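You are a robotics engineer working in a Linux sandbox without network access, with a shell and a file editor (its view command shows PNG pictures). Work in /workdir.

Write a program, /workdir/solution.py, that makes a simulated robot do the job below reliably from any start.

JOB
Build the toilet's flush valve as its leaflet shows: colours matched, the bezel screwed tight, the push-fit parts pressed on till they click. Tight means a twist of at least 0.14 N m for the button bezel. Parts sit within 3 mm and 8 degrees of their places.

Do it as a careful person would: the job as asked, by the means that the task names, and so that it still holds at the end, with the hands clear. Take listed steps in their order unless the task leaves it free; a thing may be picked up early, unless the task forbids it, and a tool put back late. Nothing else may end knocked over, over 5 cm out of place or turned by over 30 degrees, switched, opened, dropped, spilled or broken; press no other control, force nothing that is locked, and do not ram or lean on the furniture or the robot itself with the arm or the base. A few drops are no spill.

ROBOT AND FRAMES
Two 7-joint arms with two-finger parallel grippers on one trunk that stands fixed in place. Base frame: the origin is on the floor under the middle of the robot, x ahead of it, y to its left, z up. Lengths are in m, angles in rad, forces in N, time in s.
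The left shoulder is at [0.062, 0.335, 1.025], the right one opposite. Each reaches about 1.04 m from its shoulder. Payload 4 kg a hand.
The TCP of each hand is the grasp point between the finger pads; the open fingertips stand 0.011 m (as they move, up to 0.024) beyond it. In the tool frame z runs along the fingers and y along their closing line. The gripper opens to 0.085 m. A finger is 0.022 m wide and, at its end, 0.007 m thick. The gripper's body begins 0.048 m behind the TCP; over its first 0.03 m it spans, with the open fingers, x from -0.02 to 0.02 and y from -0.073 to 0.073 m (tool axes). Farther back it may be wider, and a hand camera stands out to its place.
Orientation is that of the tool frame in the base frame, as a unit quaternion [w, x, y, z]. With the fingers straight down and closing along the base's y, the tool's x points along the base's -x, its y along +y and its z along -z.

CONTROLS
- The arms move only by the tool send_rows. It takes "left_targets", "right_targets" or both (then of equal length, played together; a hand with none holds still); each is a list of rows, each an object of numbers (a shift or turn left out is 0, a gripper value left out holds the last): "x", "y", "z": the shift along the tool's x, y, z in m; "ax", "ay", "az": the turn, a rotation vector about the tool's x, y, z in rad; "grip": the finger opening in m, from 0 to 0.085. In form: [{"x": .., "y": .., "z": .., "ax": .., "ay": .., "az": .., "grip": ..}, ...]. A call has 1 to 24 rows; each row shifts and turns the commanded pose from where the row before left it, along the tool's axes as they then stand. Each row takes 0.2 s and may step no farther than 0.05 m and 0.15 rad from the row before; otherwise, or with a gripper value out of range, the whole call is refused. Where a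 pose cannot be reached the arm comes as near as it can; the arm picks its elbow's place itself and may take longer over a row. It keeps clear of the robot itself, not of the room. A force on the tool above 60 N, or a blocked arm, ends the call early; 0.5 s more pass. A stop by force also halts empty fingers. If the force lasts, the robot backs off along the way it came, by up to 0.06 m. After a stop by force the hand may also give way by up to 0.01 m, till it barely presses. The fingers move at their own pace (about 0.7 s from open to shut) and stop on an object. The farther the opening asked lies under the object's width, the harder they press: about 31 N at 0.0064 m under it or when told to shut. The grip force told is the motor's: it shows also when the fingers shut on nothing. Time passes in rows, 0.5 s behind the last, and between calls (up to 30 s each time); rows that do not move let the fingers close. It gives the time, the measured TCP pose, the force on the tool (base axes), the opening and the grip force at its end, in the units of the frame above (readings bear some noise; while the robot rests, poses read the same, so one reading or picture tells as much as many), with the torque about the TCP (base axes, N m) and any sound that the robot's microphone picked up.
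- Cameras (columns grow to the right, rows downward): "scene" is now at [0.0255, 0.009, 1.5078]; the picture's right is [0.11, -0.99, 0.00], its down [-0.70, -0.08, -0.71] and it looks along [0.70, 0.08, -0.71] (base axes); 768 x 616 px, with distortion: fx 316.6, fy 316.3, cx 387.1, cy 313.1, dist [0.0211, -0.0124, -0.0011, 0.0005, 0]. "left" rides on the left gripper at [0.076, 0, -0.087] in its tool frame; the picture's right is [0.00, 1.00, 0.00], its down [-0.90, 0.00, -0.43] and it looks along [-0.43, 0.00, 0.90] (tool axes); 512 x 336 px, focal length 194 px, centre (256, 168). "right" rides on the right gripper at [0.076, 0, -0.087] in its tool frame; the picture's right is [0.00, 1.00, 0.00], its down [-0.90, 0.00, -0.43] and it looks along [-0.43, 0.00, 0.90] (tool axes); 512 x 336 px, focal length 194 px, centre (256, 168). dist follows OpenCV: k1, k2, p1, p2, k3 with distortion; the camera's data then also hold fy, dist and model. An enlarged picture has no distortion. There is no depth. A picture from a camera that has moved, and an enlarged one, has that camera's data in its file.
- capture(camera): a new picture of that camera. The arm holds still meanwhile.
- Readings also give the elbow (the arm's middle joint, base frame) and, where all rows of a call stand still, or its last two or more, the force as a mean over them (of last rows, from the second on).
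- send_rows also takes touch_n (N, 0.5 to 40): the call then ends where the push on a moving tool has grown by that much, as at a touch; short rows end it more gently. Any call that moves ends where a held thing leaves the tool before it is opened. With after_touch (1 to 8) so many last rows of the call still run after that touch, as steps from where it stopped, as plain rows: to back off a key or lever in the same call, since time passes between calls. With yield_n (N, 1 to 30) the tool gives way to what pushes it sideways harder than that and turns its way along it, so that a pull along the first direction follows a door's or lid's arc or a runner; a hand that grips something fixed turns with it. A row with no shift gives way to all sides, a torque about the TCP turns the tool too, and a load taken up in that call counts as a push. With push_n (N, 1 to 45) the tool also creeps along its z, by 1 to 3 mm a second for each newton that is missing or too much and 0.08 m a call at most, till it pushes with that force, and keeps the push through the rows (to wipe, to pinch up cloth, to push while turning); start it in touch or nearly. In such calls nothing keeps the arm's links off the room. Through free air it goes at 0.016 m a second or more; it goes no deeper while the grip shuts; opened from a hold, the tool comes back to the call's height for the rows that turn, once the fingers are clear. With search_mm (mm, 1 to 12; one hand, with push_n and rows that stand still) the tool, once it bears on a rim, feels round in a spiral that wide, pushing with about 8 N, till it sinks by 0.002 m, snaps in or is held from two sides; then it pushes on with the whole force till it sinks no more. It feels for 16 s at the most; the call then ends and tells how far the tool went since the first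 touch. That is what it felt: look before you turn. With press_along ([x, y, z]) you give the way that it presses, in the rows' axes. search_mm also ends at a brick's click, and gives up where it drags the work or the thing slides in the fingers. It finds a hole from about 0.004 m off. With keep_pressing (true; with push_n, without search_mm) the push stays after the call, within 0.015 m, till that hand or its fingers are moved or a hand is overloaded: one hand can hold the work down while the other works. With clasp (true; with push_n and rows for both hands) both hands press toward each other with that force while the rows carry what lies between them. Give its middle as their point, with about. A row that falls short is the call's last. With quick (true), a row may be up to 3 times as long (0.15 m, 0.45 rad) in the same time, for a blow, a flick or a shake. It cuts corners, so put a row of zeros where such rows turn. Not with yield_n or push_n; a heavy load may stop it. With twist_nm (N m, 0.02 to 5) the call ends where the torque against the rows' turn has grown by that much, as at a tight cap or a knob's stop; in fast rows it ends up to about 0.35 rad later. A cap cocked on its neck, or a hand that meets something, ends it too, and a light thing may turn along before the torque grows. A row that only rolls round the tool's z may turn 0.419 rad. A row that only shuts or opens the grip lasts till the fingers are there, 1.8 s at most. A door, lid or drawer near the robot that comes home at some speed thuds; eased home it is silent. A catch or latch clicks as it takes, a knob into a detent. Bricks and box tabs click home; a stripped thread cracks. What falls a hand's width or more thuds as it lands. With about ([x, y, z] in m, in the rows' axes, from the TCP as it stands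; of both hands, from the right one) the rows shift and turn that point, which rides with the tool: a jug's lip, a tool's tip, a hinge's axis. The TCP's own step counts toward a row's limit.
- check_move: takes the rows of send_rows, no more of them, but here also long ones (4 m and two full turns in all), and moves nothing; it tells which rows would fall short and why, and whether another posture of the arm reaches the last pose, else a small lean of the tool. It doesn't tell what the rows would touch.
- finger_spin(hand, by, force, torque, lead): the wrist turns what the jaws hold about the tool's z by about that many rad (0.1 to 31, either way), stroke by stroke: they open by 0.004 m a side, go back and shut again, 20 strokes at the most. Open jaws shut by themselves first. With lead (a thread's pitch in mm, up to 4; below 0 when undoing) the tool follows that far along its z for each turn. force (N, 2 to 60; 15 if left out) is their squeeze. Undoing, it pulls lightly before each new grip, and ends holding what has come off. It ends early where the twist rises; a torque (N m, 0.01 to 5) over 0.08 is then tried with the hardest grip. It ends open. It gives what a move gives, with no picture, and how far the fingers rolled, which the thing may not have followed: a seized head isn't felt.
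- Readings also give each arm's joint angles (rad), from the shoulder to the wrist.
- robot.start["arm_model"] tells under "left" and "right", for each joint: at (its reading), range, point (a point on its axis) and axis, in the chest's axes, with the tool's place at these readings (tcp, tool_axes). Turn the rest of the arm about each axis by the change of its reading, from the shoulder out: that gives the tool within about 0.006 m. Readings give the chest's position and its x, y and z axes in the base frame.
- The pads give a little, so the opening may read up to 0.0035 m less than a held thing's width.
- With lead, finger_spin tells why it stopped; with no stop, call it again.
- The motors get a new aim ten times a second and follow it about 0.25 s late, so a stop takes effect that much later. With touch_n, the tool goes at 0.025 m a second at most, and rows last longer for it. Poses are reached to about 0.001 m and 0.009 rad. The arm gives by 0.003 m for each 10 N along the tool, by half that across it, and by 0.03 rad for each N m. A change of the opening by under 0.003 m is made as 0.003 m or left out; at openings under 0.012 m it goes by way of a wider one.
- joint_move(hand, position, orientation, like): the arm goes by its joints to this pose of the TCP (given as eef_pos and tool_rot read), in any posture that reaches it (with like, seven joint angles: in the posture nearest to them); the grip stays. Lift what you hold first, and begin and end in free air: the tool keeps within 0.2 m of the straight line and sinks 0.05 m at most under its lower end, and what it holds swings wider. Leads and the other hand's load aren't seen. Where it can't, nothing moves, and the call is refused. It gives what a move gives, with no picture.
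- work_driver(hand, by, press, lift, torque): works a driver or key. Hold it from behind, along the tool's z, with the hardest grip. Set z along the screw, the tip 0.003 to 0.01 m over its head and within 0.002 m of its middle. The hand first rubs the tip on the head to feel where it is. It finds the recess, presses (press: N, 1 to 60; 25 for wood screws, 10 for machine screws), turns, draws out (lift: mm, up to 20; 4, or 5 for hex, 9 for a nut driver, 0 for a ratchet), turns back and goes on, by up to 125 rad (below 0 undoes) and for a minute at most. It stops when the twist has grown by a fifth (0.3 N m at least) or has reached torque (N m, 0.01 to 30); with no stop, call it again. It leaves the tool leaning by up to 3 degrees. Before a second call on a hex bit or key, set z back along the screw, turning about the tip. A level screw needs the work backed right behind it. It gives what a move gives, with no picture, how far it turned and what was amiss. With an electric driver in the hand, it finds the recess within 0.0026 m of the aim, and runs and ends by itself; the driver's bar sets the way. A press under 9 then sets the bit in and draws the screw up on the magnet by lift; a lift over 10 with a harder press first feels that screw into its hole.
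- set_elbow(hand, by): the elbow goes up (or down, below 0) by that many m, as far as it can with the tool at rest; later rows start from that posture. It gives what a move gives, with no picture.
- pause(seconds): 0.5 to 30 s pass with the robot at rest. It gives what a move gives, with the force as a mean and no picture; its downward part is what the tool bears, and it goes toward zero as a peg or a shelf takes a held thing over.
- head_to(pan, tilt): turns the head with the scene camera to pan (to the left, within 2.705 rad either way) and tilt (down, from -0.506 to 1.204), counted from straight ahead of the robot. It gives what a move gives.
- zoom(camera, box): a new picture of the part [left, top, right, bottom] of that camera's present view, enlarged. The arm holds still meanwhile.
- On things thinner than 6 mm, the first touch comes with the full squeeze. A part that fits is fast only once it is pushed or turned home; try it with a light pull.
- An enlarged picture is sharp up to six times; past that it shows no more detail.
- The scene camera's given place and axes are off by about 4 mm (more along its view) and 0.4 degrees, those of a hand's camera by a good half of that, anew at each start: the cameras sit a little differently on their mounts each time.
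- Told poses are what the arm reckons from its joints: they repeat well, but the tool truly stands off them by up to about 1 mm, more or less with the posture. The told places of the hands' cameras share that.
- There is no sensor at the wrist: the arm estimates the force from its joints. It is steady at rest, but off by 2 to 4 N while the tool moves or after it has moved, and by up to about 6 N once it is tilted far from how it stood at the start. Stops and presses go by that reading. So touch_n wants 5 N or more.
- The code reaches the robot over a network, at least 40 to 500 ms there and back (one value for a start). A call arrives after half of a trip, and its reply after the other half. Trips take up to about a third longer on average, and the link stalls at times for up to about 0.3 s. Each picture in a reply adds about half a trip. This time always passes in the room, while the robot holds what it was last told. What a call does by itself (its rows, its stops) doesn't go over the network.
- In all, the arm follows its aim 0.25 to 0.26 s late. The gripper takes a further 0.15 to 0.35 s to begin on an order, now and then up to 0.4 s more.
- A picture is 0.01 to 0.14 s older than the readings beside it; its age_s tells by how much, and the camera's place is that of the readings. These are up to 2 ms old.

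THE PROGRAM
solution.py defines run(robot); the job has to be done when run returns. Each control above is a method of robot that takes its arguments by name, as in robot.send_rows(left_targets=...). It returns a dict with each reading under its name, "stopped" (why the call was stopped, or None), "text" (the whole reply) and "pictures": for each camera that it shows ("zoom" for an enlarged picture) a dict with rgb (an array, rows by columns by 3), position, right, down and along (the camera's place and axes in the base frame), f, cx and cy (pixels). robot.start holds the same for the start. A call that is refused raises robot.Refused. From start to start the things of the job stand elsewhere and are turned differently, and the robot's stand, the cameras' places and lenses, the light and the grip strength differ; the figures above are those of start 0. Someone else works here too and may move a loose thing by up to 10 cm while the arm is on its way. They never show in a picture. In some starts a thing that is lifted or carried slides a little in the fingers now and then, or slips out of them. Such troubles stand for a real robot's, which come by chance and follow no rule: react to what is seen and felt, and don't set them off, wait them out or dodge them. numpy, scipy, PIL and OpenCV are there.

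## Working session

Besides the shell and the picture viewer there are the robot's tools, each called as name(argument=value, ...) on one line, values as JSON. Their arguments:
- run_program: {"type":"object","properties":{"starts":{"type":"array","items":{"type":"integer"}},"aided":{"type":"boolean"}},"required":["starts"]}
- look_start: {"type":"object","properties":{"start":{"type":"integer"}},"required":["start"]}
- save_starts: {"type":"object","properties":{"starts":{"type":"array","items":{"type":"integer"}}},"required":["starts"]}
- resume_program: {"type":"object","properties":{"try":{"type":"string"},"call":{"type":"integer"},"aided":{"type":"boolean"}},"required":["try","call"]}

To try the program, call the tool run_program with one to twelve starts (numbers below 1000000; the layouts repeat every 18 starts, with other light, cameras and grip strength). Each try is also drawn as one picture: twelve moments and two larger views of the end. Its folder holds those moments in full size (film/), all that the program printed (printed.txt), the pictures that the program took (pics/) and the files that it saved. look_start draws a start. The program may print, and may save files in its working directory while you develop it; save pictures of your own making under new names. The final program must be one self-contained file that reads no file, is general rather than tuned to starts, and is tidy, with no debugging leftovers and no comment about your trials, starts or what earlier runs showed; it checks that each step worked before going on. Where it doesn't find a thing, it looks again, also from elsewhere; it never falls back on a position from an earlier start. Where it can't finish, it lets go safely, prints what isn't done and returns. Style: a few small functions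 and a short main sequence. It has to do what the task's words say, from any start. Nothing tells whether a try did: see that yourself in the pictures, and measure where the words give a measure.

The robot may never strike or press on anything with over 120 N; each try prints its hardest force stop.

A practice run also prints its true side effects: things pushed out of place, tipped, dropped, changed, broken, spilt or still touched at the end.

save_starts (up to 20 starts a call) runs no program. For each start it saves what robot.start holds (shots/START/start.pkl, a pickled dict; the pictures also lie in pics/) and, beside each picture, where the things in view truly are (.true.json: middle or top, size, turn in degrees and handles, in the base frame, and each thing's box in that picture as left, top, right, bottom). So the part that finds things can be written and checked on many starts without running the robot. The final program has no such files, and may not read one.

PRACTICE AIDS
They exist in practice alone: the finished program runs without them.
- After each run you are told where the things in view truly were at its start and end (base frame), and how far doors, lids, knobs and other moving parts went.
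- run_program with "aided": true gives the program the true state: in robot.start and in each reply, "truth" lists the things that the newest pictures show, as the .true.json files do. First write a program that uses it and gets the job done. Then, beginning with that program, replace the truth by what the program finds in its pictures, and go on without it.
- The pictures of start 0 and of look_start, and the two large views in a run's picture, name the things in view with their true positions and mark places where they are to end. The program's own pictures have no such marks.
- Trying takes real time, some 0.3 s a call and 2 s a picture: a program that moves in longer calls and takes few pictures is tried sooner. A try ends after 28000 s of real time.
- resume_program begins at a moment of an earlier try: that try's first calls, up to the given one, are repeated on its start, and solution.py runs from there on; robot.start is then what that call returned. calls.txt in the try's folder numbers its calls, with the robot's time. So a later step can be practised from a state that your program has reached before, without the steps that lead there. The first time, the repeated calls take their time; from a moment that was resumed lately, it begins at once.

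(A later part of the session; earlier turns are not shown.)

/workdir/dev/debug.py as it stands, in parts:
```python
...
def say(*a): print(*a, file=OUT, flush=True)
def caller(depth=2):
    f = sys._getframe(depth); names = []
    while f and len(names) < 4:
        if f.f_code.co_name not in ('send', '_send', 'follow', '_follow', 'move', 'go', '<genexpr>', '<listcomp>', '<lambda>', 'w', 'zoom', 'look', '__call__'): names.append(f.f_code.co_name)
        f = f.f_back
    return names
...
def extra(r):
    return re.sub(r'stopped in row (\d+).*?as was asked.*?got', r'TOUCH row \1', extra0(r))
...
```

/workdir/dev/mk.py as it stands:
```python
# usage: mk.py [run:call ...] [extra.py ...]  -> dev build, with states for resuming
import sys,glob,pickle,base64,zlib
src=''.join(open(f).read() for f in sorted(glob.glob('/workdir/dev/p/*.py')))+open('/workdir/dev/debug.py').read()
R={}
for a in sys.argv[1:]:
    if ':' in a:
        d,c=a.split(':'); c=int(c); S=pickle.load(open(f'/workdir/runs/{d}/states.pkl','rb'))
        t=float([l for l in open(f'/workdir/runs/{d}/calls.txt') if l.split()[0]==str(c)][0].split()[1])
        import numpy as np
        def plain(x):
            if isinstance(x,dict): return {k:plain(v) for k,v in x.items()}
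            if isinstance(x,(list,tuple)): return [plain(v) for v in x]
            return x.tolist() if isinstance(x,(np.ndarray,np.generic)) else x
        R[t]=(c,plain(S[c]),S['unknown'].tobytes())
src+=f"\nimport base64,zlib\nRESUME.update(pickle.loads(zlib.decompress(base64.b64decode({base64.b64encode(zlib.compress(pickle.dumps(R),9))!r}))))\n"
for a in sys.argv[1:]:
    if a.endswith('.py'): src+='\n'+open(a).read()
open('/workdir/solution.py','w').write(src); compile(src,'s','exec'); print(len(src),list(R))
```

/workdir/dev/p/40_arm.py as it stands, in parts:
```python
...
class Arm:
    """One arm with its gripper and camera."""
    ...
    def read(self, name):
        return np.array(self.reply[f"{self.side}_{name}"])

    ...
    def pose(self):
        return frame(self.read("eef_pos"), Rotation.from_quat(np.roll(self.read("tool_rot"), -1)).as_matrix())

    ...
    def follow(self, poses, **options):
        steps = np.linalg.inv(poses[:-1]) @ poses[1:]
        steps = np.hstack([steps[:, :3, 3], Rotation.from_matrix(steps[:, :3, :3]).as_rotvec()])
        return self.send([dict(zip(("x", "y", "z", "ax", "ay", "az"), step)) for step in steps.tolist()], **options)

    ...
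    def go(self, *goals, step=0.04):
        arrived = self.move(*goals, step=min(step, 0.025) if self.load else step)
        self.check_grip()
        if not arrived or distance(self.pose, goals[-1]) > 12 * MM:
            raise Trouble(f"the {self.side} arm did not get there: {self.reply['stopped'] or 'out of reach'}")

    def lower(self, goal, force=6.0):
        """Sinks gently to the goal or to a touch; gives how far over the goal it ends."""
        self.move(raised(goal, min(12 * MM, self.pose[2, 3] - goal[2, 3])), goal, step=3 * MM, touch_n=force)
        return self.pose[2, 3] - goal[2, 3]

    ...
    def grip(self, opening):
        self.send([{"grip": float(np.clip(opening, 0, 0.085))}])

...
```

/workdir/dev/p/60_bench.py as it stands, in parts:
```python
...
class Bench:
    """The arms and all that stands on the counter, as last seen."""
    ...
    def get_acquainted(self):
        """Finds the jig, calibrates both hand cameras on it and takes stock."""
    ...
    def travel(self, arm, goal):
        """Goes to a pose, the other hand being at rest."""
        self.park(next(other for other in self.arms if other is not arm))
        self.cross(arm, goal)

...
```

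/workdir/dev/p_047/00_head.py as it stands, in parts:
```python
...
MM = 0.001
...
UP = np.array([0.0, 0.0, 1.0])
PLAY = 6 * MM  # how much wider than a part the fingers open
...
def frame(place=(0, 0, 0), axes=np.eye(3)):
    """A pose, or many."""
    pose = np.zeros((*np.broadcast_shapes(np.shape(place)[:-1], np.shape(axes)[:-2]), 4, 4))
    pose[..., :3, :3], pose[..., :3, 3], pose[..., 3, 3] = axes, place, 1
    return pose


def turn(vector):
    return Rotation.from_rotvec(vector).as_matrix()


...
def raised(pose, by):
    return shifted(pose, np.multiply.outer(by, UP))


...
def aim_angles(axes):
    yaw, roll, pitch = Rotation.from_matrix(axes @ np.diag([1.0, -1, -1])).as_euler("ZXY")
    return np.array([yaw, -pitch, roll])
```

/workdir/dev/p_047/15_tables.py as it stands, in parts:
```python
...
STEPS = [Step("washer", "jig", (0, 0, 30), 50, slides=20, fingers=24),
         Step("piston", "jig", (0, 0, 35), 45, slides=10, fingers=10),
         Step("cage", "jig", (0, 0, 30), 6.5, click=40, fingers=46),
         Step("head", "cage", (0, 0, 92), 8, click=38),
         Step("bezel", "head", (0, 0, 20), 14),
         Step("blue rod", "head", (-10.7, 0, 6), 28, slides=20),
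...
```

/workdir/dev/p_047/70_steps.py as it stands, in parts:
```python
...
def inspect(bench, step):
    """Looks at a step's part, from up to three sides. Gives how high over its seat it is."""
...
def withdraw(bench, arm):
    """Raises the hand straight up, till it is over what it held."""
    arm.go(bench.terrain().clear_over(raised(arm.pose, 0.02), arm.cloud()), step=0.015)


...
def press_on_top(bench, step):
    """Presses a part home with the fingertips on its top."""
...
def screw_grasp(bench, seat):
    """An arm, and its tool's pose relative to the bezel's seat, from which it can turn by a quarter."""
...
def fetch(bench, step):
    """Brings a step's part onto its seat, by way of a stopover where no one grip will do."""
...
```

```bash
cd /workdir && cat > dev/exp8.py <<'E'
def _run(robot):
    bench = Bench(robot); bench.get_acquainted(); step = bench.todo[0]
    fetch(bench, step); inspect(bench, step)
    seat = frame(bench.seat(step).pose[:3, 3] + 3 * MM * UP)
    arm, hold, width = screw_grasp(bench, seat)
    say('hold', arm.side, aim_angles(hold[:3, :3]).round(2), hold[:3, 3].round(4))
    bench.travel(arm, raised(seat @ hold, 0.035)); arm.grip(width + 2 * PLAY); arm.lower(seat @ hold)
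    def truth():
        T = {t['name']: t for t in bench.link('capture', camera=arm.side)['truth']}; return T['valve head'], T['button bezel']
    rng = np.random.default_rng(1); turned = 0; R = []
    for k in range(90):
        h, b = truth(); c = np.array(h['centre']); way = 1 if turned < 5 else -1 if turned > 7 else rng.choice([1, -1])
        off = rng.uniform(-2, 2, 2) * rng.choice([0.2, 1]); down = rng.choice([0, 3, 6]); squeeze = rng.choice([2, 8]); rate = rng.choice([0.05, 0.1, 0.14])
        if turned < 2: off *= 0
        s = frame([c[0] + off[0] * MM, c[1] + off[1] * MM, seat[2, 3]])
        a = frame(axes=turn(np.outer(np.linspace(0, np.pi / 2, int(np.pi / 2 / rate) + 2), -UP))) @ hold
        a = a[::way]; bench.link.clicks = 0; TRACE[:] = [[]]
        arm.go(s @ a[0]); f0 = arm.read('ft_force'); arm.grip(width - squeeze * MM); f1 = arm.read('ft_force')
        arm.follow(np.array([a[0], raised(a[0], -down * MM)])); f2 = arm.read('ft_force')
        n = len(a) // 3; F = []
        for part in a[:n + 1], a[n:2 * n + 1], a[2 * n:]: arm.follow(part); F.append(arm.read('ft_force').round(0)); tq = arm.read('wrist_torque')
        h2, b2 = truth(); arm.grip(width + 2 * PLAY); f3 = arm.read('ft_force'); t = TRACE.pop(); turned += way
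        snd = [(i, x[2]) for i, x in enumerate(t) if x[2]]
        say(f"X {k} way{way} off{off.round(1)} down{down} sq{squeeze} rate{rate} grip{(f1 - f0).round(0)} end{(F[-1] - f3).round(0)} tq{(tq - arm.read('wrist_torque')).round(2)} head t{h2['tilt']} d{((np.array(h2['centre']) - c) * 1e3).round(0)} {snd}")
        if bench.link.clicks < 0:
            withdraw(bench, arm); press_on_top(bench, STEPS[3]); bench.travel(arm, raised(seat @ hold, 0.035)); arm.grip(width + 2 * PLAY)
    withdraw(bench, arm)
E
python dev/mk.py 050_start84:251 dev/exp8.py
```

```text
138069 [497.3]
```

resume_program(try="050_start84", call=251, aided=true)

```text
start 84: the program ran to its end; ended at 1857 s after 881 calls; force stops 0; side effects: none; picture: runs/051_start84/film.png
truly, at the start (base frame, m): flush valve outlet middle [0.515, -0.033, 0.876], turned -129.0 degrees; seal washer middle [0.478, 0.187, 0.843], turned -91.0 degrees; lift piston middle [0.566, 0.248, 0.873], turned -42.0 degrees; blue float middle [0.574, -0.386, 0.854], turned -90.0 degrees; blue push rod middle [0.524, -0.397, 0.852], turned 40.0 degrees; green float middle [0.518, -0.24, 0.843], turned 100.0 degrees; green push rod middle [0.448, -0.415, 0.852], turned -109.0 degrees; valve cage middle [0.582, 0.356, 0.882], turned -91.0 degrees; valve head middle [0.48, 0.357, 0.849], turned -91.0 degrees; button bezel middle [0.479, 0.272, 0.841], turned -91.0 degrees; overflow tube middle [0.58, 0.186, 0.879], turned -91.0 degrees; overflow funnel middle [0.463, -0.23, 0.846], turned 86.0 degrees; float stop middle [0.526, -0.354, 0.838], turned -57.0 degrees; float stop middle [0.46, -0.367, 0.838], turned -39.0 degrees; large flush button middle [0.523, -0.507, 0.842], turned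 0.0 degrees; small flush button middle [0.457, -0.502, 0.842], turned 165.0 degrees
truly, at the end (base frame, m): flush valve outlet middle [0.422, -0.109, 0.876], turned -127.0 degrees; seal washer middle [0.422, -0.109, 0.86], turned -84.0 degrees; lift piston middle [0.422, -0.109, 0.904], turned -33.0 degrees; blue float middle [0.574, -0.386, 0.854], turned -90.0 degrees; blue push rod middle [0.524, -0.397, 0.852], turned 40.0 degrees; green float middle [0.518, -0.24, 0.843], turned 100.0 degrees; green push rod middle [0.448, -0.415, 0.852], turned -109.0 degrees; valve cage middle [0.422, -0.109, 0.908], turned -127.0 degrees; valve head middle [0.422, -0.108, 0.968], turned -170.0 degrees; button bezel middle [0.422, -0.108, 0.982], turned 9.0 degrees; overflow tube middle [0.58, 0.186, 0.879], turned -91.0 degrees; overflow funnel middle [0.459, -0.236, 0.846], turned 103.0 degrees; float stop middle [0.526, -0.354, 0.838], turned -57.0 degrees; float stop middle [0.46, -0.367, 0.838], turned -39.0 degrees; large flush button middle [0.523, -0.507, 0.842], turned 0.0 degrees; small flush button middle [0.457, -0.502, 0.842], turned 165.0 degrees
MB 236 cpu 15 pics 7 last
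```

```bash
cd /workdir && grep -h "^X\|^hold\|Error\|TROUBLE" runs/051_start84/log.txt | sed 's/  */ /g; s/\. / /g; s/\.\]/]/g' | cut -c1-170
```

```text
hold right [ 0.17 -0 0 ] [0 0 0.0187]
X 0 way1 off[0 0] down0 sq8 rate0.14 grip[1 2 1] end[-2 -1 0] tq[ 0.17 0.43 -0.03] head t0 d[0 0 0] []
X 1 way1 off[-0 -0] down6 sq2 rate0.1 grip[1 2 0] end[-2 -1 8] tq[ 0.09 -0.06 0.03] head t0 d[0 0 0] []
X 2 way1 off[ 0.2 -1.9] down6 sq8 rate0.1 grip[-0 4 1] end[-1 1 6] tq[-0.09 0.13 0.12] head t0 d[0 0 0] []
X 3 way1 off[-0.1 0.2] down0 sq2 rate0.1 grip[0 1 2] end[-1 4 3] tq[-0.09 0.01 0.1 ] head t0 d[ 0 -1 0] []
X 4 way1 off[-1.5 -0.4] down0 sq8 rate0.05 grip[0 2 0] end[ 1 4 -0] tq[ 0.26 0.01 -0.02] head t0 d[ 0 -1 0] []
X 5 way1 off[-0.9 -0.1] down0 sq8 rate0.14 grip[-0 3 1] end[2 6 2] tq[ 0.12 -0.03 0.05] head t1 d[ 0 -1 2] [(3, 'POP')]
X 6 way-1 off[0.9 0.2] down0 sq8 rate0.05 grip[-2 -1 0] end[-2 1 2] tq[-0.03 -0.16 -0.04] head t0 d[0 0 0] []
X 7 way1 off[ 0.1 -1.5] down3 sq8 rate0.1 grip[0 2 1] end[-1 1 5] tq[-0.13 0.11 0.02] head t0 d[0 0 0] []
X 8 way-1 off[0.1 0.3] down0 sq8 rate0.1 grip[ 0 -0 -0] end[3 4 3] tq[-0.11 0.11 -0.03] head t0 d[0 0 0] []
X 9 way-1 off[-0.4 0.1] down6 sq8 rate0.05 grip[ 2 1 -0] end[ 4 4 10] tq[-0.02 0.07 -0.06] head t0 d[0 0 0] [(3, 'POP'), (6, 'SNAP')]
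X 10 way1 off[-1 1.4] down3 sq8 rate0.14 grip[-0 2 0] end[4 2 3] tq[ 0.13 -0.16 0.18] head t0 d[ 0 -9 0] []
X 11 way-1 off[ 1 -1.4] down6 sq2 rate0.14 grip[ 1 -0 2] end[8 6 8] tq[-0.01 -0.29 -0.1 ] head t0 d[0 0 0] []
X 12 way1 off[ 1.1 -1.2] down6 sq2 rate0.05 grip[-0 5 4] end[ 4 9 13] tq[0.17 0.11 0.17] head t0 d[ 0 -2 0] []
X 13 way1 off[0.3 0.3] down6 sq8 rate0.05 grip[-2 4 2] end[-2 3 10] tq[0.08 0.16 0.13] head t0 d[-3 -2 0] []
X 14 way1 off[-0.9 -2 ] down3 sq2 rate0.14 grip[0 5 2] end[4 1 2] tq[-0.01 -0.13 0.16] head t0 d[ 4 -14 0] []
X 15 way1 off[-0.9 -1.1] down6 sq8 rate0.14 grip[-1 3 1] end[3 8 8] tq[ 0.02 -0.06 -0.03] head t0 d[0 0 0] []
X 16 way-1 off[ 1.9 -1.4] down0 sq2 rate0.1 grip[ 3 -0 2] end[3 4 2] tq[ 0.17 -0.29 -0.06] head t0 d[-27 -2 0] []
X 17 way-1 off[-0.3 0.4] down0 sq2 rate0.14 grip[ 2 1 -0] end[3 4 1] tq[ 0.18 -0.15 -0.04] head t0 d[-3 -1 0] []
X 18 way1 off[1.3 1.5] down0 sq8 rate0.05 grip[-0 3 1] end[-1 3 0] tq[ 0.07 -0.07 0.05] head t0 d[0 0 0] []
X 19 way1 off[ 1.1 -1.2] down6 sq2 rate0.05 grip[-1 2 1] end[-3 2 8] tq[-0.01 0.09 0.03] head t0 d[0 0 0] []
X 20 way-1 off[ 0.3 -0.3] down3 sq8 rate0.05 grip[-2 -1 3] end[1 4 3] tq[ 0.17 -0.09 -0.21] head t0 d[0 0 0] []
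X 21 way1 off[-1.3 -0.4] down3 sq2 rate0.1 grip[-1 4 2] end[3 8 4] tq[ 0.21 -0.06 0.05] head t0 d[ 0 -2 0] []
X 22 way-1 off[-0.1 -0.3] down3 sq8 rate0.14 grip[ 4 1 -1] end[5 8 6] tq[ 0.25 -0.02 -0.08] head t0 d[-6 -2 0] []
X 23 way1 off[0.2 0.1] down3 sq8 rate0.14 grip[-0 5 4] end[2 9 6] tq[ 0.2 -0.11 0.05] head t0 d[ 0 -2 0] []
X 24 way-1 off[0.1 0.2] down3 sq8 rate0.1 grip[2 0 2] end[ 0 1 -0] tq[ 0.16 -0.07 0.11] head t1 d[-28 -1 0] []
X 25 way-1 off[ 0.4 -0.2] down0 sq2 rate0.05 grip[-3 -0 1] end[1 5 3] tq[ 0.25 -0.03 -0.02] head t0 d[-1 0 0] []
X 26 way1 off[-0.2 0.2] down6 sq8 rate0.05 grip[0 4 0] end[-1 3 11] tq[0.08 0.15 0.04] head t0 d[0 0 0] []
X 27 way1 off[-0.1 0.1] down3 sq2 rate0.05 grip[-1 3 2] end[1 2 5] tq[0.02 0.07 0.13] head t0 d[0 0 0] []
X 28 way-1 off[1.4 0.9] down3 sq2 rate0.05 grip[-3 -2 0] end[1 3 6] tq[-0.18 -0.1 -0.05] head t0 d[0 0 0] []
X 29 way1 off[-0.1 -0.3] down0 sq2 rate0.05 grip[1 4 1] end[ 1 4 -0] tq[ 0.19 -0.26 0.01] head t0 d[ 0 -2 0] []
X 30 way-1 off[-0.7 -0.7] down3 sq2 rate0.14 grip[ 1 -0 0] end[1 9 4] tq[0.01 0.01 0.01] head t1 d[-6 0 0] []
X 31 way-1 off[1.2 1 ] down6 sq8 rate0.1 grip[-0 0 0] end[ 2 9 10] tq[-0.12 0.05 -0.08] head t1 d[-4 0 0] []
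X 32 way-1 off[0.8 0 ] down0 sq2 rate0.1 grip[ 0 -0 0] end[-0 2 0] tq[-0.18 0.18 0.05] head t0 d[-17 -7 0] []
X 33 way-1 off[-0.3 0 ] down0 sq8 rate0.14 grip[1 0 0] end[1 6 0] tq[ 0.02 -0.17 -0.06] head t1 d[-4 -2 0] []
X 34 way1 off[0.2 0 ] down6 sq2 rate0.05 grip[-1 6 3] end[-2 3 11] tq[0.08 0.15 0.09] head t0 d[0 0 0] []
X 35 way-1 off[-0.4 -0.8] down6 sq8 rate0.05 grip[ 0 -0 1] end[1 5 7] tq[ 0.09 -0.13 -0.19] head t1 d[-3 -1 0] []
X 36 way1 off[ 0.9 -1.2] down3 sq8 rate0.05 grip[-2 5 1] end[-0 8 8] tq[0.01 0.05 0.11] head t0 d[ 1 -1 0] []
X 37 way1 off[-0.4 1.9] down0 sq8 rate0.14 grip[-1 5 2] end[0 6 2] tq[0.1 0.02 0.02] head t0 d[0 0 0] []
X 38 way-1 off[ 0 -0.2] down3 sq8 rate0.14 grip[0 0 0] end[1 6 6] tq[-0.04 -0.17 -0.07] head t2 d[-4 -1 0] []
X 39 way-1 off[0.4 0.2] down6 sq2 rate0.14 grip[0 0 0] end[ 1 7 11] tq[-0.06 0.09 -0.05] head t1 d[-3 0 0] []
X 40 way1 off[-0.5 -0.5] down6 sq8 rate0.05 grip[-0 6 2] end[-0 11 14] tq[ 0.16 -0.02 0.17] head t0 d[-1 0 0] []
X 41 way1 off[-0 1.9] down0 sq8 rate0.14 grip[0 6 2] end[-5 -3 4] tq[-0.01 -0.12 0.27] head t0 d[-3 -2 0] []
X 42 way-1 off[-0.2 0.3] down3 sq2 rate0.14 grip[-4 -1 1] end[-8 -4 8] tq[ 0 0.15 -0.08] head t0 d[0 0 0] []
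X 43 way1 off[ 0.4 -0.2] down6 sq2 rate0.1 grip[0 3 2] end[-9 -9 17] tq[-0.08 0.36 0.12] head t0 d[0 0 0] []
X 44 way1 off[ 0.5 -0.5] down6 sq8 rate0.1 grip[ 0 -3 2] end[-4 -3 9] tq[-0.04 0.23 0.22] head t0 d[-1 18 0] []
X 45 way1 off[-0.2 -0.5] down3 sq8 rate0.05 grip[0 1 0] end[-4 -2 9] tq[-0.01 0.16 0.14] head t0 d[0 0 0] []
X 46 way-1 off[-0.2 0 ] down3 sq8 rate0.14 grip[-2 -1 3] end[-4 -2 8] tq[-0.03 0.1 -0.03] head t0 d[0 0 0] []
X 47 way-1 off[1.4 0.9] down0 sq8 rate0.05 grip[-3 -2 2] end[-1 -2 4] tq[-0.01 0.01 -0.15] head t0 d[2 0 0] []
X 48 way1 off[ 1.1 -1 ] down0 sq8 rate0.14 grip[-1 2 2] end[-2 0 -1] tq[-0.02 0.19 -0.06] head t0 d[0 0 0] []
X 49 way1 off[1.1 0.1] down6 sq8 rate0.1 grip[-0 2 1] end[-3 -1 8] tq[ 0.01 -0.12 0.04] head t0 d[0 0 0] [(5, 'POP'), (6, 'SNAP')]
X 50 way-1 off[-0.3 0.1] down3 sq8 rate0.1 grip[0 0 0] end[1 0 4] tq[-0.02 0 -0.11] head t0 d[0 0 0] []
X 51 way1 off[ 1.8 -1.4] down3 sq8 rate0.05 grip[1 4 2] end[-2 2 4] tq[ 0.18 -0.03 0.17] head t0 d[0 0 0] []
X 52 way-1 off[ 0.2 -0.2] down0 sq2 rate0.05 grip[-1 0 -0] end[2 7 0] tq[ 0.09 0.01 -0.08] head t0 d[-2 0 0] []
X 53 way1 off[-0.2 0 ] down0 sq2 rate0.14 grip[-1 5 2] end[0 6 2] tq[ 0.08 -0.04 0.03] head t0 d[0 0 0] []
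X 54 way-1 off[1.8 1.2] down3 sq8 rate0.1 grip[-3 -0 2] end[2 6 5] tq[ 0.01 -0.21 0.08] head t0 d[0 0 0] []
X 55 way-1 off[ 0.4 -0.4] down0 sq8 rate0.1 grip[ 0 -0 0] end[2 5 6] tq[ 0.01 -0.02 0.01] head t1 d[-4 -2 2] [(5, 'POP')]
X 56 way1 off[ 0.1 -0.2] down3 sq2 rate0.14 grip[-2 2 1] end[-1 1 6] tq[0.06 0.03 0.01] head t0 d[1 0 0] []
X 57 way1 off[-1.6 1 ] down3 sq2 rate0.1 grip[-1 2 2] end[0 3 7] tq[ 0.06 -0.19 -0.02] head t0 d[0 0 0] []
X 58 way-1 off[-1.9 -0.3] down6 sq2 rate0.05 grip[ 0 -0 2] end[ 2 4 12] tq[ 0.11 -0.11 -0.01] head t1 d[-3 0 0] []
X 59 way1 off[-0.4 -0.3] down0 sq2 rate0.1 grip[1 6 2] end[2 5 2] tq[ 0.18 -0.17 -0.02] head t0 d[-1 -4 0] []
X 60 way-1 off[-0 0.3] down0 sq2 rate0.1 grip[0 0 0] end[ 3 5 -0] tq[ 0.24 -0.04 -0.11] head t1 d[-4 -2 1] []
X 61 way1 off[ 0.3 -0.4] down0 sq8 rate0.14 grip[-1 4 1] end[-0 5 -0] tq[0.12 0.04 0.03] head t0 d[ 0 -1 1] []
X 62 way-1 off[ 1 -0.6] down0 sq2 rate0.1 grip[-2 0 0] end[2 5 0] tq[ 0.09 -0.02 -0.02] head t0 d[-3 -2 1] []
X 63 way1 off[ 0.3 -0.1] down3 sq2 rate0.14 grip[-1 3 1] end[-2 4 5] tq[ 0 -0.02 0.02] head t0 d[ 0 -1 0] []
X 64 way-1 off[ 0.5 -1.5] down0 sq2 rate0.14 grip[0 0 0] end[2 4 0] tq[ 0.19 -0.1 -0.07] head t1 d[-3 -4 1] []
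X 65 way1 off[-1.6 0.5] down3 sq2 rate0.05 grip[0 2 1] end[2 5 5] tq[ 0.08 -0.05 0.01] head t0 d[-1 -4 0] []
X 66 way-1 off[0.2 0.2] down6 sq2 rate0.14 grip[2 1 2] end[3 6 8] tq[ 0.03 -0.18 -0.06] head t1 d[-3 0 0] []
X 67 way-1 off[-1.3 -1.9] down3 sq2 rate0.05 grip[ 1 -1 -0] end[3 7 4] tq[-0.01 0.02 -0.17] head t2 d[-9 -3 1] []
X 68 way-1 off[0.1 0.4] down3 sq8 rate0.14 grip[ 1 -0 -0] end[4 8 5] tq[ 0.23 -0.02 -0.12] head t1 d[-4 -1 1] []
X 69 way1 off[-0.3 -0.2] down3 sq8 rate0.1 grip[-2 6 2] end[2 8 7] tq[0.25 0.07 0.01] head t0 d[ 0 -3 0] []
X 70 way-1 off[-0 -0.3] down3 sq2 rate0.14 grip[1 0 0] end[2 9 5] tq[ 0.13 -0.07 -0.17] head t3 d[-8 -3 1] []
X 71 way1 off[ 0.3 -0.4] down3 sq2 rate0.14 grip[-1 6 2] end[1 7 8] tq[0.07 0.05 0.2 ] head t0 d[ 0 -2 0] []
X 72 way-1 off[ 0.5 -1 ] down3 sq8 rate0.14 grip[ 1 -0 0] end[2 7 4] tq[ 0.19 -0.26 -0.25] head t1 d[-4 -3 1] []
X 73 way1 off[ 0.3 -1.7] down0 sq2 rate0.14 grip[-1 5 3] end[-1 5 3] tq[ 0.15 -0.08 0.06] head t0 d[ 0 -5 0] []
X 74 way1 off[-0.3 0.4] down0 sq2 rate0.1 grip[1 5 2] end[1 5 1] tq[ 0.14 -0.01 0.06] head t1 d[ 0 -2 0] []
X 75 way1 off[ 0.1 -0.4] down3 sq2 rate0.05 grip[0 5 2] end[2 7 6] tq[ 0.15 -0.03 0.02] head t0 d[ 1 -1 0] []
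X 76 way-1 off[-0.2 0.1] down0 sq8 rate0.05 grip[ 0 -0 0] end[ 2 5 -0] tq[ 0.13 -0.03 -0.06] head t0 d[-7 -5 1] []
X 77 way1 off[-0.2 0.3] down6 sq8 rate0.05 grip[-1 4 1] end[-0 5 10] tq[ 0.07 0.02 -0.01] head t0 d[0 0 0] []
X 78 way-1 off[1.2 1.3] down0 sq2 rate0.1 grip[ 0 0 -0] end[ 0 4 -1] tq[ 0.13 -0.33 0.15] head t1 d[-2 -2 1] []
X 79 way1 off[-0.2 -0 ] down3 sq8 rate0.05 grip[ 0 2 -0] end[-2 -1 6] tq[-0.05 0.08 -0.02] head t0 d[0 0 0] []
X 80 way-1 off[ 0 -0.2] down3 sq8 rate0.14 grip[-2 -0 0] end[-4 -1 6] tq[-0.03 0.08 0.01] head t0 d[0 0 0] []
X 81 way1 off[1.7 0.1] down0 sq2 rate0.05 grip[ 1 3 -1] end[-6 -5 3] tq[-0.08 0.05 0.11] head t1 d[0 1 1] []
X 82 way-1 off[-0 -0.1] down3 sq8 rate0.1 grip[-4 0 1] end[-9 -5 8] tq[-0.01 0.31 -0.08] head t0 d[0 0 0] []
X 83 way1 off[ 0.3 -0.4] down0 sq8 rate0.05 grip[ 0 -0 0] end[-4 -5 2] tq[-0.16 0.17 0.08] head t1 d[0 2 1] []
X 84 way-1 off[1.7 0.7] down3 sq2 rate0.1 grip[-6 -1 4] end[-11 -7 11] tq[-0.05 0.23 -0.04] head t1 d[1 0 0] []
X 85 way1 off[-0.2 0.5] down3 sq2 rate0.14 grip[ 0 -2 -0] end[-5 -7 6] tq[-0.11 0.25 0.08] head t0 d[1 4 0] []
X 86 way-1 off[-1.2 -0.6] down3 sq2 rate0.1 grip[-2 0 0] end[-6 -5 7] tq[-0.27 0.06 0.01] head t0 d[2 0 0] []
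X 87 way-1 off[0.4 0.2] down3 sq8 rate0.14 grip[-3 -0 3] end[-8 -8 10] tq[ 0.07 0.26 -0.27] head t0 d[2 0 0] []
X 88 way1 off[0.4 0.2] down6 sq2 rate0.05 grip[ 0 -4 1] end[ -8 -13 16] tq[-0.17 0.31 0.18] head t1 d[1 0 0] []
X 89 way-1 off[-0.1 0.1] down6 sq2 rate0.1 grip[-3 0 1] end[-5 -9 7] tq[-0.21 0.02 -0.11] head t0 d[7 2 0] []
```

```bash
cd /workdir && python - <<'E'
s=open('dev/exp8.py').read()
s=s.replace("range(90)","range(18)")
s=s.replace("    rng = np","""    real = Arm.send
    def traced(self, rows, **k):
        r = real(self, rows, **k); h, b = truth()
        say('   T', caller()[0], len(rows), 'tool', (self.pose[:3, 3] * 1e3).round(1), aim_angles(self.pose[:3, :3]).round(3), 'w', round(self.opening * 1e3, 1), 'head', (np.array(h['centre']) * 1e3).round(0), h['tilt'], 'f', self.read('ft_force').round(0), 'q', self.read('joint angles').round(2), extra(self.reply)[:100]); return r
    Arm.send = traced
    rng = np""")
open('dev/exp9.py','w').write(s)
E
python dev/mk.py 050_start84:251 dev/exp9.py
```

```text
138528 [497.3]
```

resume_program(try="050_start84", call=251, aided=true)

```text
start 84: the program ran to its end; ended at 796 s after 241 calls; force stops 0; side effects: fv bezel is still touched; picture: runs/052_start84/film.png
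truly, at the start (base frame, m): flush valve outlet middle [0.515, -0.033, 0.876], turned -129.0 degrees; seal washer middle [0.478, 0.187, 0.843], turned -91.0 degrees; lift piston middle [0.566, 0.248, 0.873], turned -42.0 degrees; blue float middle [0.574, -0.386, 0.854], turned -90.0 degrees; blue push rod middle [0.524, -0.397, 0.852], turned 40.0 degrees; green float middle [0.518, -0.24, 0.843], turned 100.0 degrees; green push rod middle [0.448, -0.415, 0.852], turned -109.0 degrees; valve cage middle [0.582, 0.356, 0.882], turned -91.0 degrees; valve head middle [0.48, 0.357, 0.849], turned -91.0 degrees; button bezel middle [0.479, 0.272, 0.841], turned -91.0 degrees; overflow tube middle [0.58, 0.186, 0.879], turned -91.0 degrees; overflow funnel middle [0.463, -0.23, 0.846], turned 86.0 degrees; float stop middle [0.526, -0.354, 0.838], turned -57.0 degrees; float stop middle [0.46, -0.367, 0.838], turned -39.0 degrees; large flush button middle [0.523, -0.507, 0.842], turned 0.0 degrees; small flush button middle [0.457, -0.502, 0.842], turned 165.0 degrees
truly, at the end (base frame, m): flush valve outlet middle [0.501, -0.043, 0.876], turned -131.0 degrees; seal washer middle [0.501, -0.042, 0.86], turned -90.0 degrees; lift piston middle [0.501, -0.042, 0.904], turned -39.0 degrees; blue float middle [0.574, -0.386, 0.854], turned -90.0 degrees; blue push rod middle [0.524, -0.397, 0.852], turned 40.0 degrees; green float middle [0.518, -0.24, 0.843], turned 100.0 degrees; green push rod middle [0.448, -0.415, 0.852], turned -109.0 degrees; valve cage middle [0.501, -0.043, 0.908], turned -104.0 degrees; valve head middle [0.539, -0.049, 0.983], turned -98.0 degrees; button bezel middle [0.555, -0.052, 0.983], turned 80.0 degrees; overflow tube middle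 [0.58, 0.186, 0.879], turned -91.0 degrees; overflow funnel middle [0.463, -0.23, 0.846], turned 86.0 degrees; float stop middle [0.526, -0.354, 0.838], turned -57.0 degrees; float stop middle [0.46, -0.367, 0.838], turned -39.0 degrees; large flush button middle [0.523, -0.507, 0.842], turned 0.0 degrees; small flush button middle [0.457, -0.502, 0.842], turned 165.0 degrees
et there: {self.reply['stopped'] or 'out of reach'}")
<run_path>.Trouble: the right arm did not get there: out of reach

MB 245 cpu 16 pics 7 last
```

```bash
cd /workdir && grep -h "^X\|^   T\|Error\|TROUBLE" runs/052_start84/log.txt | sed 's/  */ /g; s/\. / /g; s/\.\]/]/g' | cut -c1-220 | sed -n '38,200p' | tail -62
```

```text
 T grip 1 tool [519.8 -36.8 990.9] [-0.182 0 -0.002] w 69.7 head [523 -38 967] 0 f [ 1 -1 -1] q [ 0.59 0.6 0.05 1.19 -0.03 1.35 -0.72] 
X 4 way1 off[-1.5 -0.4] down0 sq8 rate0.05 grip[-3 -0 1] end[-4 2 1] tq[0.26 0.21 0.06] head t0 d[ 2 -2 0] []
 T _run 12 tool [523.5 -40.7 991.1] [ 1.394 -0.004 -0.005] w 69.7 head [523 -38 967] 0 f [2 1 0] q [ 0.39 0.63 -0.31 1.18 0.19 1.36 0.7 ] 
 T grip 1 tool [522.6 -40.7 991.4] [ 1.397 -0.004 -0.002] w 58.0 head [524 -38 967] 0 f [-1 0 1] q [ 0.39 0.63 -0.31 1.18 0.19 1.36 0.7 ] 
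 T _run 1 tool [522.6 -40.7 991.4] [ 1.397 -0.004 -0.002] w 58.0 head [524 -38 967] 0 f [-1 0 1] q [ 0.39 0.63 -0.31 1.18 0.19 1.36 0.7 ] 
 T _run 4 tool [521.3 -40 991.6] [ 0.874 -0.004 -0 ] w 58.0 head [524 -38 967] 0 f [-4 1 1] q [ 0.46 0.62 -0.19 1.18 0.12 1.36 0.23] 
 T _run 4 tool [521.3 -39.3 991.5] [ 0.352 -0.008 0.003] w 58.0 head [524 -39 968] 0 f [-4 1 0] q [ 0.52 0.61 -0.08 1.18 0.04 1.35 -0.23] 
 T _run 4 tool [521.4 -39.1 991 ] [-0.166 -0.002 -0.002] w 58.0 head [525 -41 967] 0 f [-5 0 1] q [ 0.58 0.61 0.04 1.19 -0.03 1.35 -0.71] 
 T grip 1 tool [521.5 -39 991 ] [-0.166 -0.002 -0.004] w 68.9 head [525 -41 967] 0 f [ 1 -0 0] q [ 0.59 0.61 0.05 1.19 -0.02 1.35 -0.71] 
X 5 way1 off[-0.9 -0.1] down0 sq8 rate0.14 grip[-3 -0 1] end[-6 0 1] tq[-0.04 0.23 0.02] head t0 d[ 2 -3 0] []
 T _run 1 tool [528 -43 992.4] [-0.182 0.008 -0.001] w 68.9 head [525 -41 967] 0 f [ 0 -0 -1] q [ 0.58 0.61 0.05 1.18 -0.02 1.35 -0.71] 
 T grip 1 tool [528.1 -40.5 993.1] [-0.182 0.01 0.005] w 58.0 head [524 -41 967] 0 f [2 3 1] q [ 0.58 0.61 0.05 1.18 -0.03 1.34 -0.71] 
 T _run 1 tool [528.1 -40.5 993.1] [-0.182 0.01 0.005] w 58.0 head [524 -41 967] 0 f [2 2 1] q [ 0.58 0.61 0.05 1.18 -0.03 1.34 -0.71] 
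 T _run 11 tool [528.3 -38.9 993.3] [0.362 0.011 0.004] w 58.0 head [525 -41 967] 0 f [ 1 5 -0] q [ 0.51 0.61 -0.08 1.18 0.04 1.34 -0.22] 
 T _run 11 tool [526.9 -37.8 993.4] [0.898 0.005 0.006] w 58.0 head [525 -42 967] 0 f [-2 6 2] q [ 0.45 0.63 -0.2 1.16 0.12 1.36 0.26] 
 T _run 10 tool [526 -38 994.1] [1.391 0.009 0.008] w 58.0 head [525 -43 968] 0 f [-2 6 3] q [ 0.39 0.64 -0.32 1.16 0.18 1.37 0.71] heard: pop
 T grip 1 tool [525.8 -38.3 993.8] [1.391 0.011 0.007] w 68.9 head [525 -42 967] 0 f [ 1 1 -0] q [ 0.39 0.64 -0.32 1.16 0.18 1.37 0.71] heard: snap
X 6 way-1 off[0.9 0.2] down0 sq8 rate0.05 grip[1 3 1] end[-3 5 3] tq[ 0.11 0.41 -0.3 ] head t0 d[ 0 -2 1] [(5, 'POP'), (6, 'SNAP')]
 T _run 1 tool [527.3 -48.2 989.6] [ 1.391 -0.011 -0.009] w 68.9 head [525 -42 967] 0 f [ 1 1 -0] q [ 0.39 0.63 -0.31 1.18 0.2 1.35 0.71] 
 T grip 1 tool [524 -46.5 991.1] [ 1.398 -0.011 -0.001] w 58.0 head [525 -42 967] 0 f [-4 0 2] q [ 0.39 0.63 -0.31 1.18 0.2 1.36 0.71] 
 T _run 1 tool [524 -46.5 991 ] [ 1.398 -0.011 -0.004] w 58.0 head [525 -42 967] 0 f [-5 -0 6] q [ 0.39 0.63 -0.31 1.18 0.2 1.36 0.71] 
 T _run 5 tool [522.2 -45.7 991.2] [ 0.909 -0.01 -0.002] w 58.0 head [525 -42 967] 0 f [-10 -0 6] q [ 0.44 0.62 -0.2 1.19 0.12 1.36 0.27] 
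 T _run 5 tool [524.2 -44.7 990.4] [ 0.419 0.003 -0.007] w 58.0 head [529 -43 967] 0 f [-6 2 5] q [ 0.51 0.61 -0.09 1.2 0.06 1.34 -0.17] 
 T _run 6 tool [524.6 -42.4 990.8] [-0.172 0.006 0.001] w 58.0 head [530 -44 968] 1 f [-4 5 6] q [ 0.58 0.6 0.05 1.2 -0.02 1.34 -0.7 ] 
 T grip 1 tool [523.8 -41.5 990.2] [-0.17 0.01 -0.003] w 69.7 head [529 -43 967] 0 f [ 1 -1 1] q [ 0.59 0.6 0.05 1.2 -0.02 1.34 -0.71] 
X 7 way1 off[ 0.1 -1.5] down3 sq8 rate0.1 grip[-6 -1 2] end[-5 6 5] tq[0.17 0.09 0.01] head t1 d[ 5 -2 1] []
 T _run 1 tool [532.9 -49.3 988.2] [-0.18 0.002 -0.004] w 69.7 head [529 -43 967] 0 f [1 1 2] q [ 0.56 0.62 0.05 1.18 -0.03 1.35 -0.7 ] 
 T grip 1 tool [532.9 -44.3 990.8] [-0.176 0.005 0.007] w 58.0 head [529 -44 967] 0 f [3 6 3] q [ 0.56 0.61 0.05 1.18 -0.03 1.34 -0.7 ] 
 T _run 1 tool [532.9 -44.3 990.8] [-0.176 0.005 0.007] w 58.0 head [529 -44 967] 0 f [3 6 3] q [ 0.56 0.61 0.05 1.18 -0.03 1.34 -0.7 ] 
 T _run 5 tool [532.7 -43.7 990.8] [0.305 0.005 0.005] w 58.0 head [529 -46 967] 0 f [2 6 2] q [ 0.5 0.62 -0.06 1.17 0.03 1.35 -0.26] 
 T _run 5 tool [531.7 -43.3 991 ] [0.806 0.004 0.005] w 58.0 head [529 -47 967] 0 f [2 7 2] q [ 0.44 0.63 -0.18 1.16 0.1 1.35 0.19] 
 T _run 6 tool [530.5 -43.5 991.2] [1.391 0.003 0.01 ] w 58.0 head [530 -49 967] 0 f [-1 6 4] q [ 0.38 0.65 -0.32 1.15 0.18 1.38 0.72] heard: pop
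 T grip 1 tool [530.5 -43.6 991.1] [1.391 0.005 0.012] w 68.9 head [529 -47 968] 0 f [ 2 1 -0] q [ 0.38 0.65 -0.32 1.15 0.18 1.38 0.72] 
X 8 way-1 off[0.1 0.3] down0 sq8 rate0.1 grip[2 5 1] end[-4 5 4] tq[ 0.42 0.18 -0.07] head t0 d[ 1 -6 0] [(5, 'POP')]
 T withdraw 3 tool [ 532.3 -49.3 1018.9] [ 1.391 -0.008 -0.001] w 68.9 head [529 -47 968] 0 f [ 1 0 -1] q [ 0.38 0.63 -0.31 1.09 0.19 1.45 0.73] 
 T cross 21 tool [ 516.2 -31.6 1034.4] [-1.465 0 0.008] w 68.9 head [529 -47 968] 0 f [ 2 1 -0] q [ 0.74 0.58 0.32 1.1 -0.17 1.47 -1.92] 
 T grip 1 tool [ 516.3 -31.8 1034 ] [-1.46 0.002 0.004] w 0.0 head [529 -47 968] 0 f [ 1 0 -0] q [ 0.74 0.59 0.32 1.1 -0.17 1.47 -1.92] 
 T press_on_top 1 tool [ 515.2 -32.2 1021.6] [-1.46 -0 -0.003] w 0.0 head [529 -47 968] 0 f [ 1 1 -0] q [ 0.74 0.59 0.31 1.13 -0.18 1.44 -1.92] 
 T lower 8 tool [ 515.4 -30.8 1016.2] [-1.463 -0 -0.003] w 0.0 head [529 -47 969] 2 f [1 0 1] q [ 0.74 0.6 0.31 1.14 -0.18 1.43 -1.92] TOUCH row 6
 T press 1 tool [ 515.9 -31 1016 ] [-1.46 -0.004 -0.001] w 0.0 head [529 -47 969] 1 f [0 1 5] q [ 0.74 0.6 0.31 1.14 -0.18 1.43 -1.91] 
 T press 1 tool [ 515.7 -30.2 1015.3] [-1.46 -0.006 0 ] w 0.0 head [529 -47 968] 3 f [0 1 9] q [ 0.74 0.6 0.31 1.15 -0.18 1.42 -1.92] 
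 T press 1 tool [ 515.6 -30.2 1015.2] [-1.46 -0.008 0.003] w 0.0 head [529 -47 969] 3 f [-0 1 12] q [ 0.74 0.59 0.31 1.15 -0.18 1.42 -1.91] 
 T press 1 tool [ 515.7 -30.1 1015.1] [-1.46 -0.011 0.006] w 0.0 head [529 -47 969] 3 f [-1 -0 17] q [ 0.74 0.59 0.31 1.16 -0.18 1.41 -1.91] 
 T press 1 tool [ 515.5 -30.1 1015 ] [-1.46 -0.012 0.008] w 0.0 head [529 -47 969] 3 f [-1 -1 20] q [ 0.74 0.59 0.31 1.16 -0.18 1.4 -1.91] 
 T press 1 tool [ 515.4 -30.1 1014.9] [-1.463 -0.014 0.012] w 0.0 head [529 -47 969] 3 f [-2 -1 25] q [ 0.74 0.58 0.31 1.17 -0.18 1.4 -1.91] 
 T press 1 tool [ 515.1 -29.9 1014.9] [-1.463 -0.018 0.017] w 0.0 head [529 -47 969] 3 f [-1 -1 29] q [ 0.74 0.58 0.31 1.18 -0.18 1.39 -1.91] 
 T press 1 tool [ 515 -29.9 1014.8] [-1.461 -0.02 0.02 ] w 0.0 head [529 -47 969] 4 f [-1 -1 33] q [ 0.74 0.58 0.31 1.18 -0.18 1.38 -1.91] 
 T press 1 tool [ 514.8 -29.8 1014.7] [-1.461 -0.023 0.023] w 0.0 head [529 -47 969] 4 f [-1 -1 37] q [ 0.74 0.57 0.31 1.19 -0.18 1.37 -1.91] 
 T press 3 tool [ 514.7 -30.1 1016 ] [-1.46 -0.004 -0.001] w 0.0 head [529 -47 969] 4 f [1 1 3] q [ 0.74 0.6 0.31 1.14 -0.18 1.43 -1.92] 
 T withdraw 2 tool [ 515.5 -30.6 1034.9] [-1.463 -0 -0.003] w 0.0 head [529 -47 968] 0 f [ 2 -0 -2] q [ 0.74 0.59 0.31 1.09 -0.18 1.48 -1.92] 
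 T cross 21 tool [ 516.3 -32.3 1025.8] [ 1.397 0.006 -0.005] w 0.0 head [529 -47 968] 0 f [ 2 -0 -1] q [ 0.41 0.61 -0.33 1.11 0.18 1.44 0.69] 
 T grip 1 tool [ 516.2 -32.1 1025.7] [ 1.392 0.005 -0.004] w 69.2 head [529 -47 968] 0 f [ 2 -0 -1] q [ 0.41 0.61 -0.33 1.11 0.18 1.44 0.69] 
 T _run 12 tool [529.5 -52.9 998.1] [-0.184 0.003 -0.012] w 73.9 head [530 -48 970] 6 f [ 0 -7 11] q [ 0.56 0.6 0.04 1.17 -0.01 1.37 -0.71] 
 T grip 1 tool [ 528.5 -47.9 1010.6] [-0.184 0.011 -0.015] w 53.5 head [529 -48 971] 8 f [-1 -4 27] q [ 0.57 0.6 0.04 1.14 -0.01 1.41 -0.72] 
 T _run 1 tool [ 528.6 -47.6 1010.5] [-0.182 0.014 -0.021] w 53.5 head [529 -48 971] 7 f [-2 -4 36] q [ 0.58 0.6 0.04 1.13 -0 1.41 -0.72] 
 T _run 11 tool [ 529.7 -48.1 1010.2] [ 0.352 0.018 -0.026] w 53.5 head [530 -49 971] 9 f [-3 -5 36] q [ 0.51 0.6 -0.08 1.15 0.07 1.39 -0.24] 
 T _run 11 tool [ 530.5 -47.2 1010 ] [ 0.896 0.017 -0.044] w 53.5 head [531 -48 971] 8 f [-2 -3 35] q [ 0.45 0.59 -0.2 1.17 0.16 1.36 0.25] 
 T _run 10 tool [ 530.9 -46.1 1010.1] [ 1.389 0.008 -0.046] w 53.5 head [531 -47 971] 8 f [-2 -4 34] q [ 0.38 0.6 -0.33 1.18 0.22 1.36 0.7 ] 
 T grip 1 tool [536.6 -48.3 999.8] [ 1.386 0.013 -0.044] w 73.1 head [540 -49 982] 36 f [11 -0 18] q [ 0.37 0.61 -0.33 1.18 0.22 1.34 0.7 ] 
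X 9 way-1 off[-0.4 0.1] down6 sq8 rate0.05 grip[-1 3 16] end[-13 -4 16] tq[-0.25 -0.19 -0.09] head t8 d[2 0 3] []
 T _run 1 tool [530 -46.4 975.4] [ 1.402 -0.016 0.034] w 70.0 head [539 -49 983] 90 f [4 1 0] q [ 0.37 0.68 -0.33 1.15 0.2 1.38 0.72] 
 TROUBLE 492 ['_run', 'run', '<module>'] the right arm did not get there: out of reach
```

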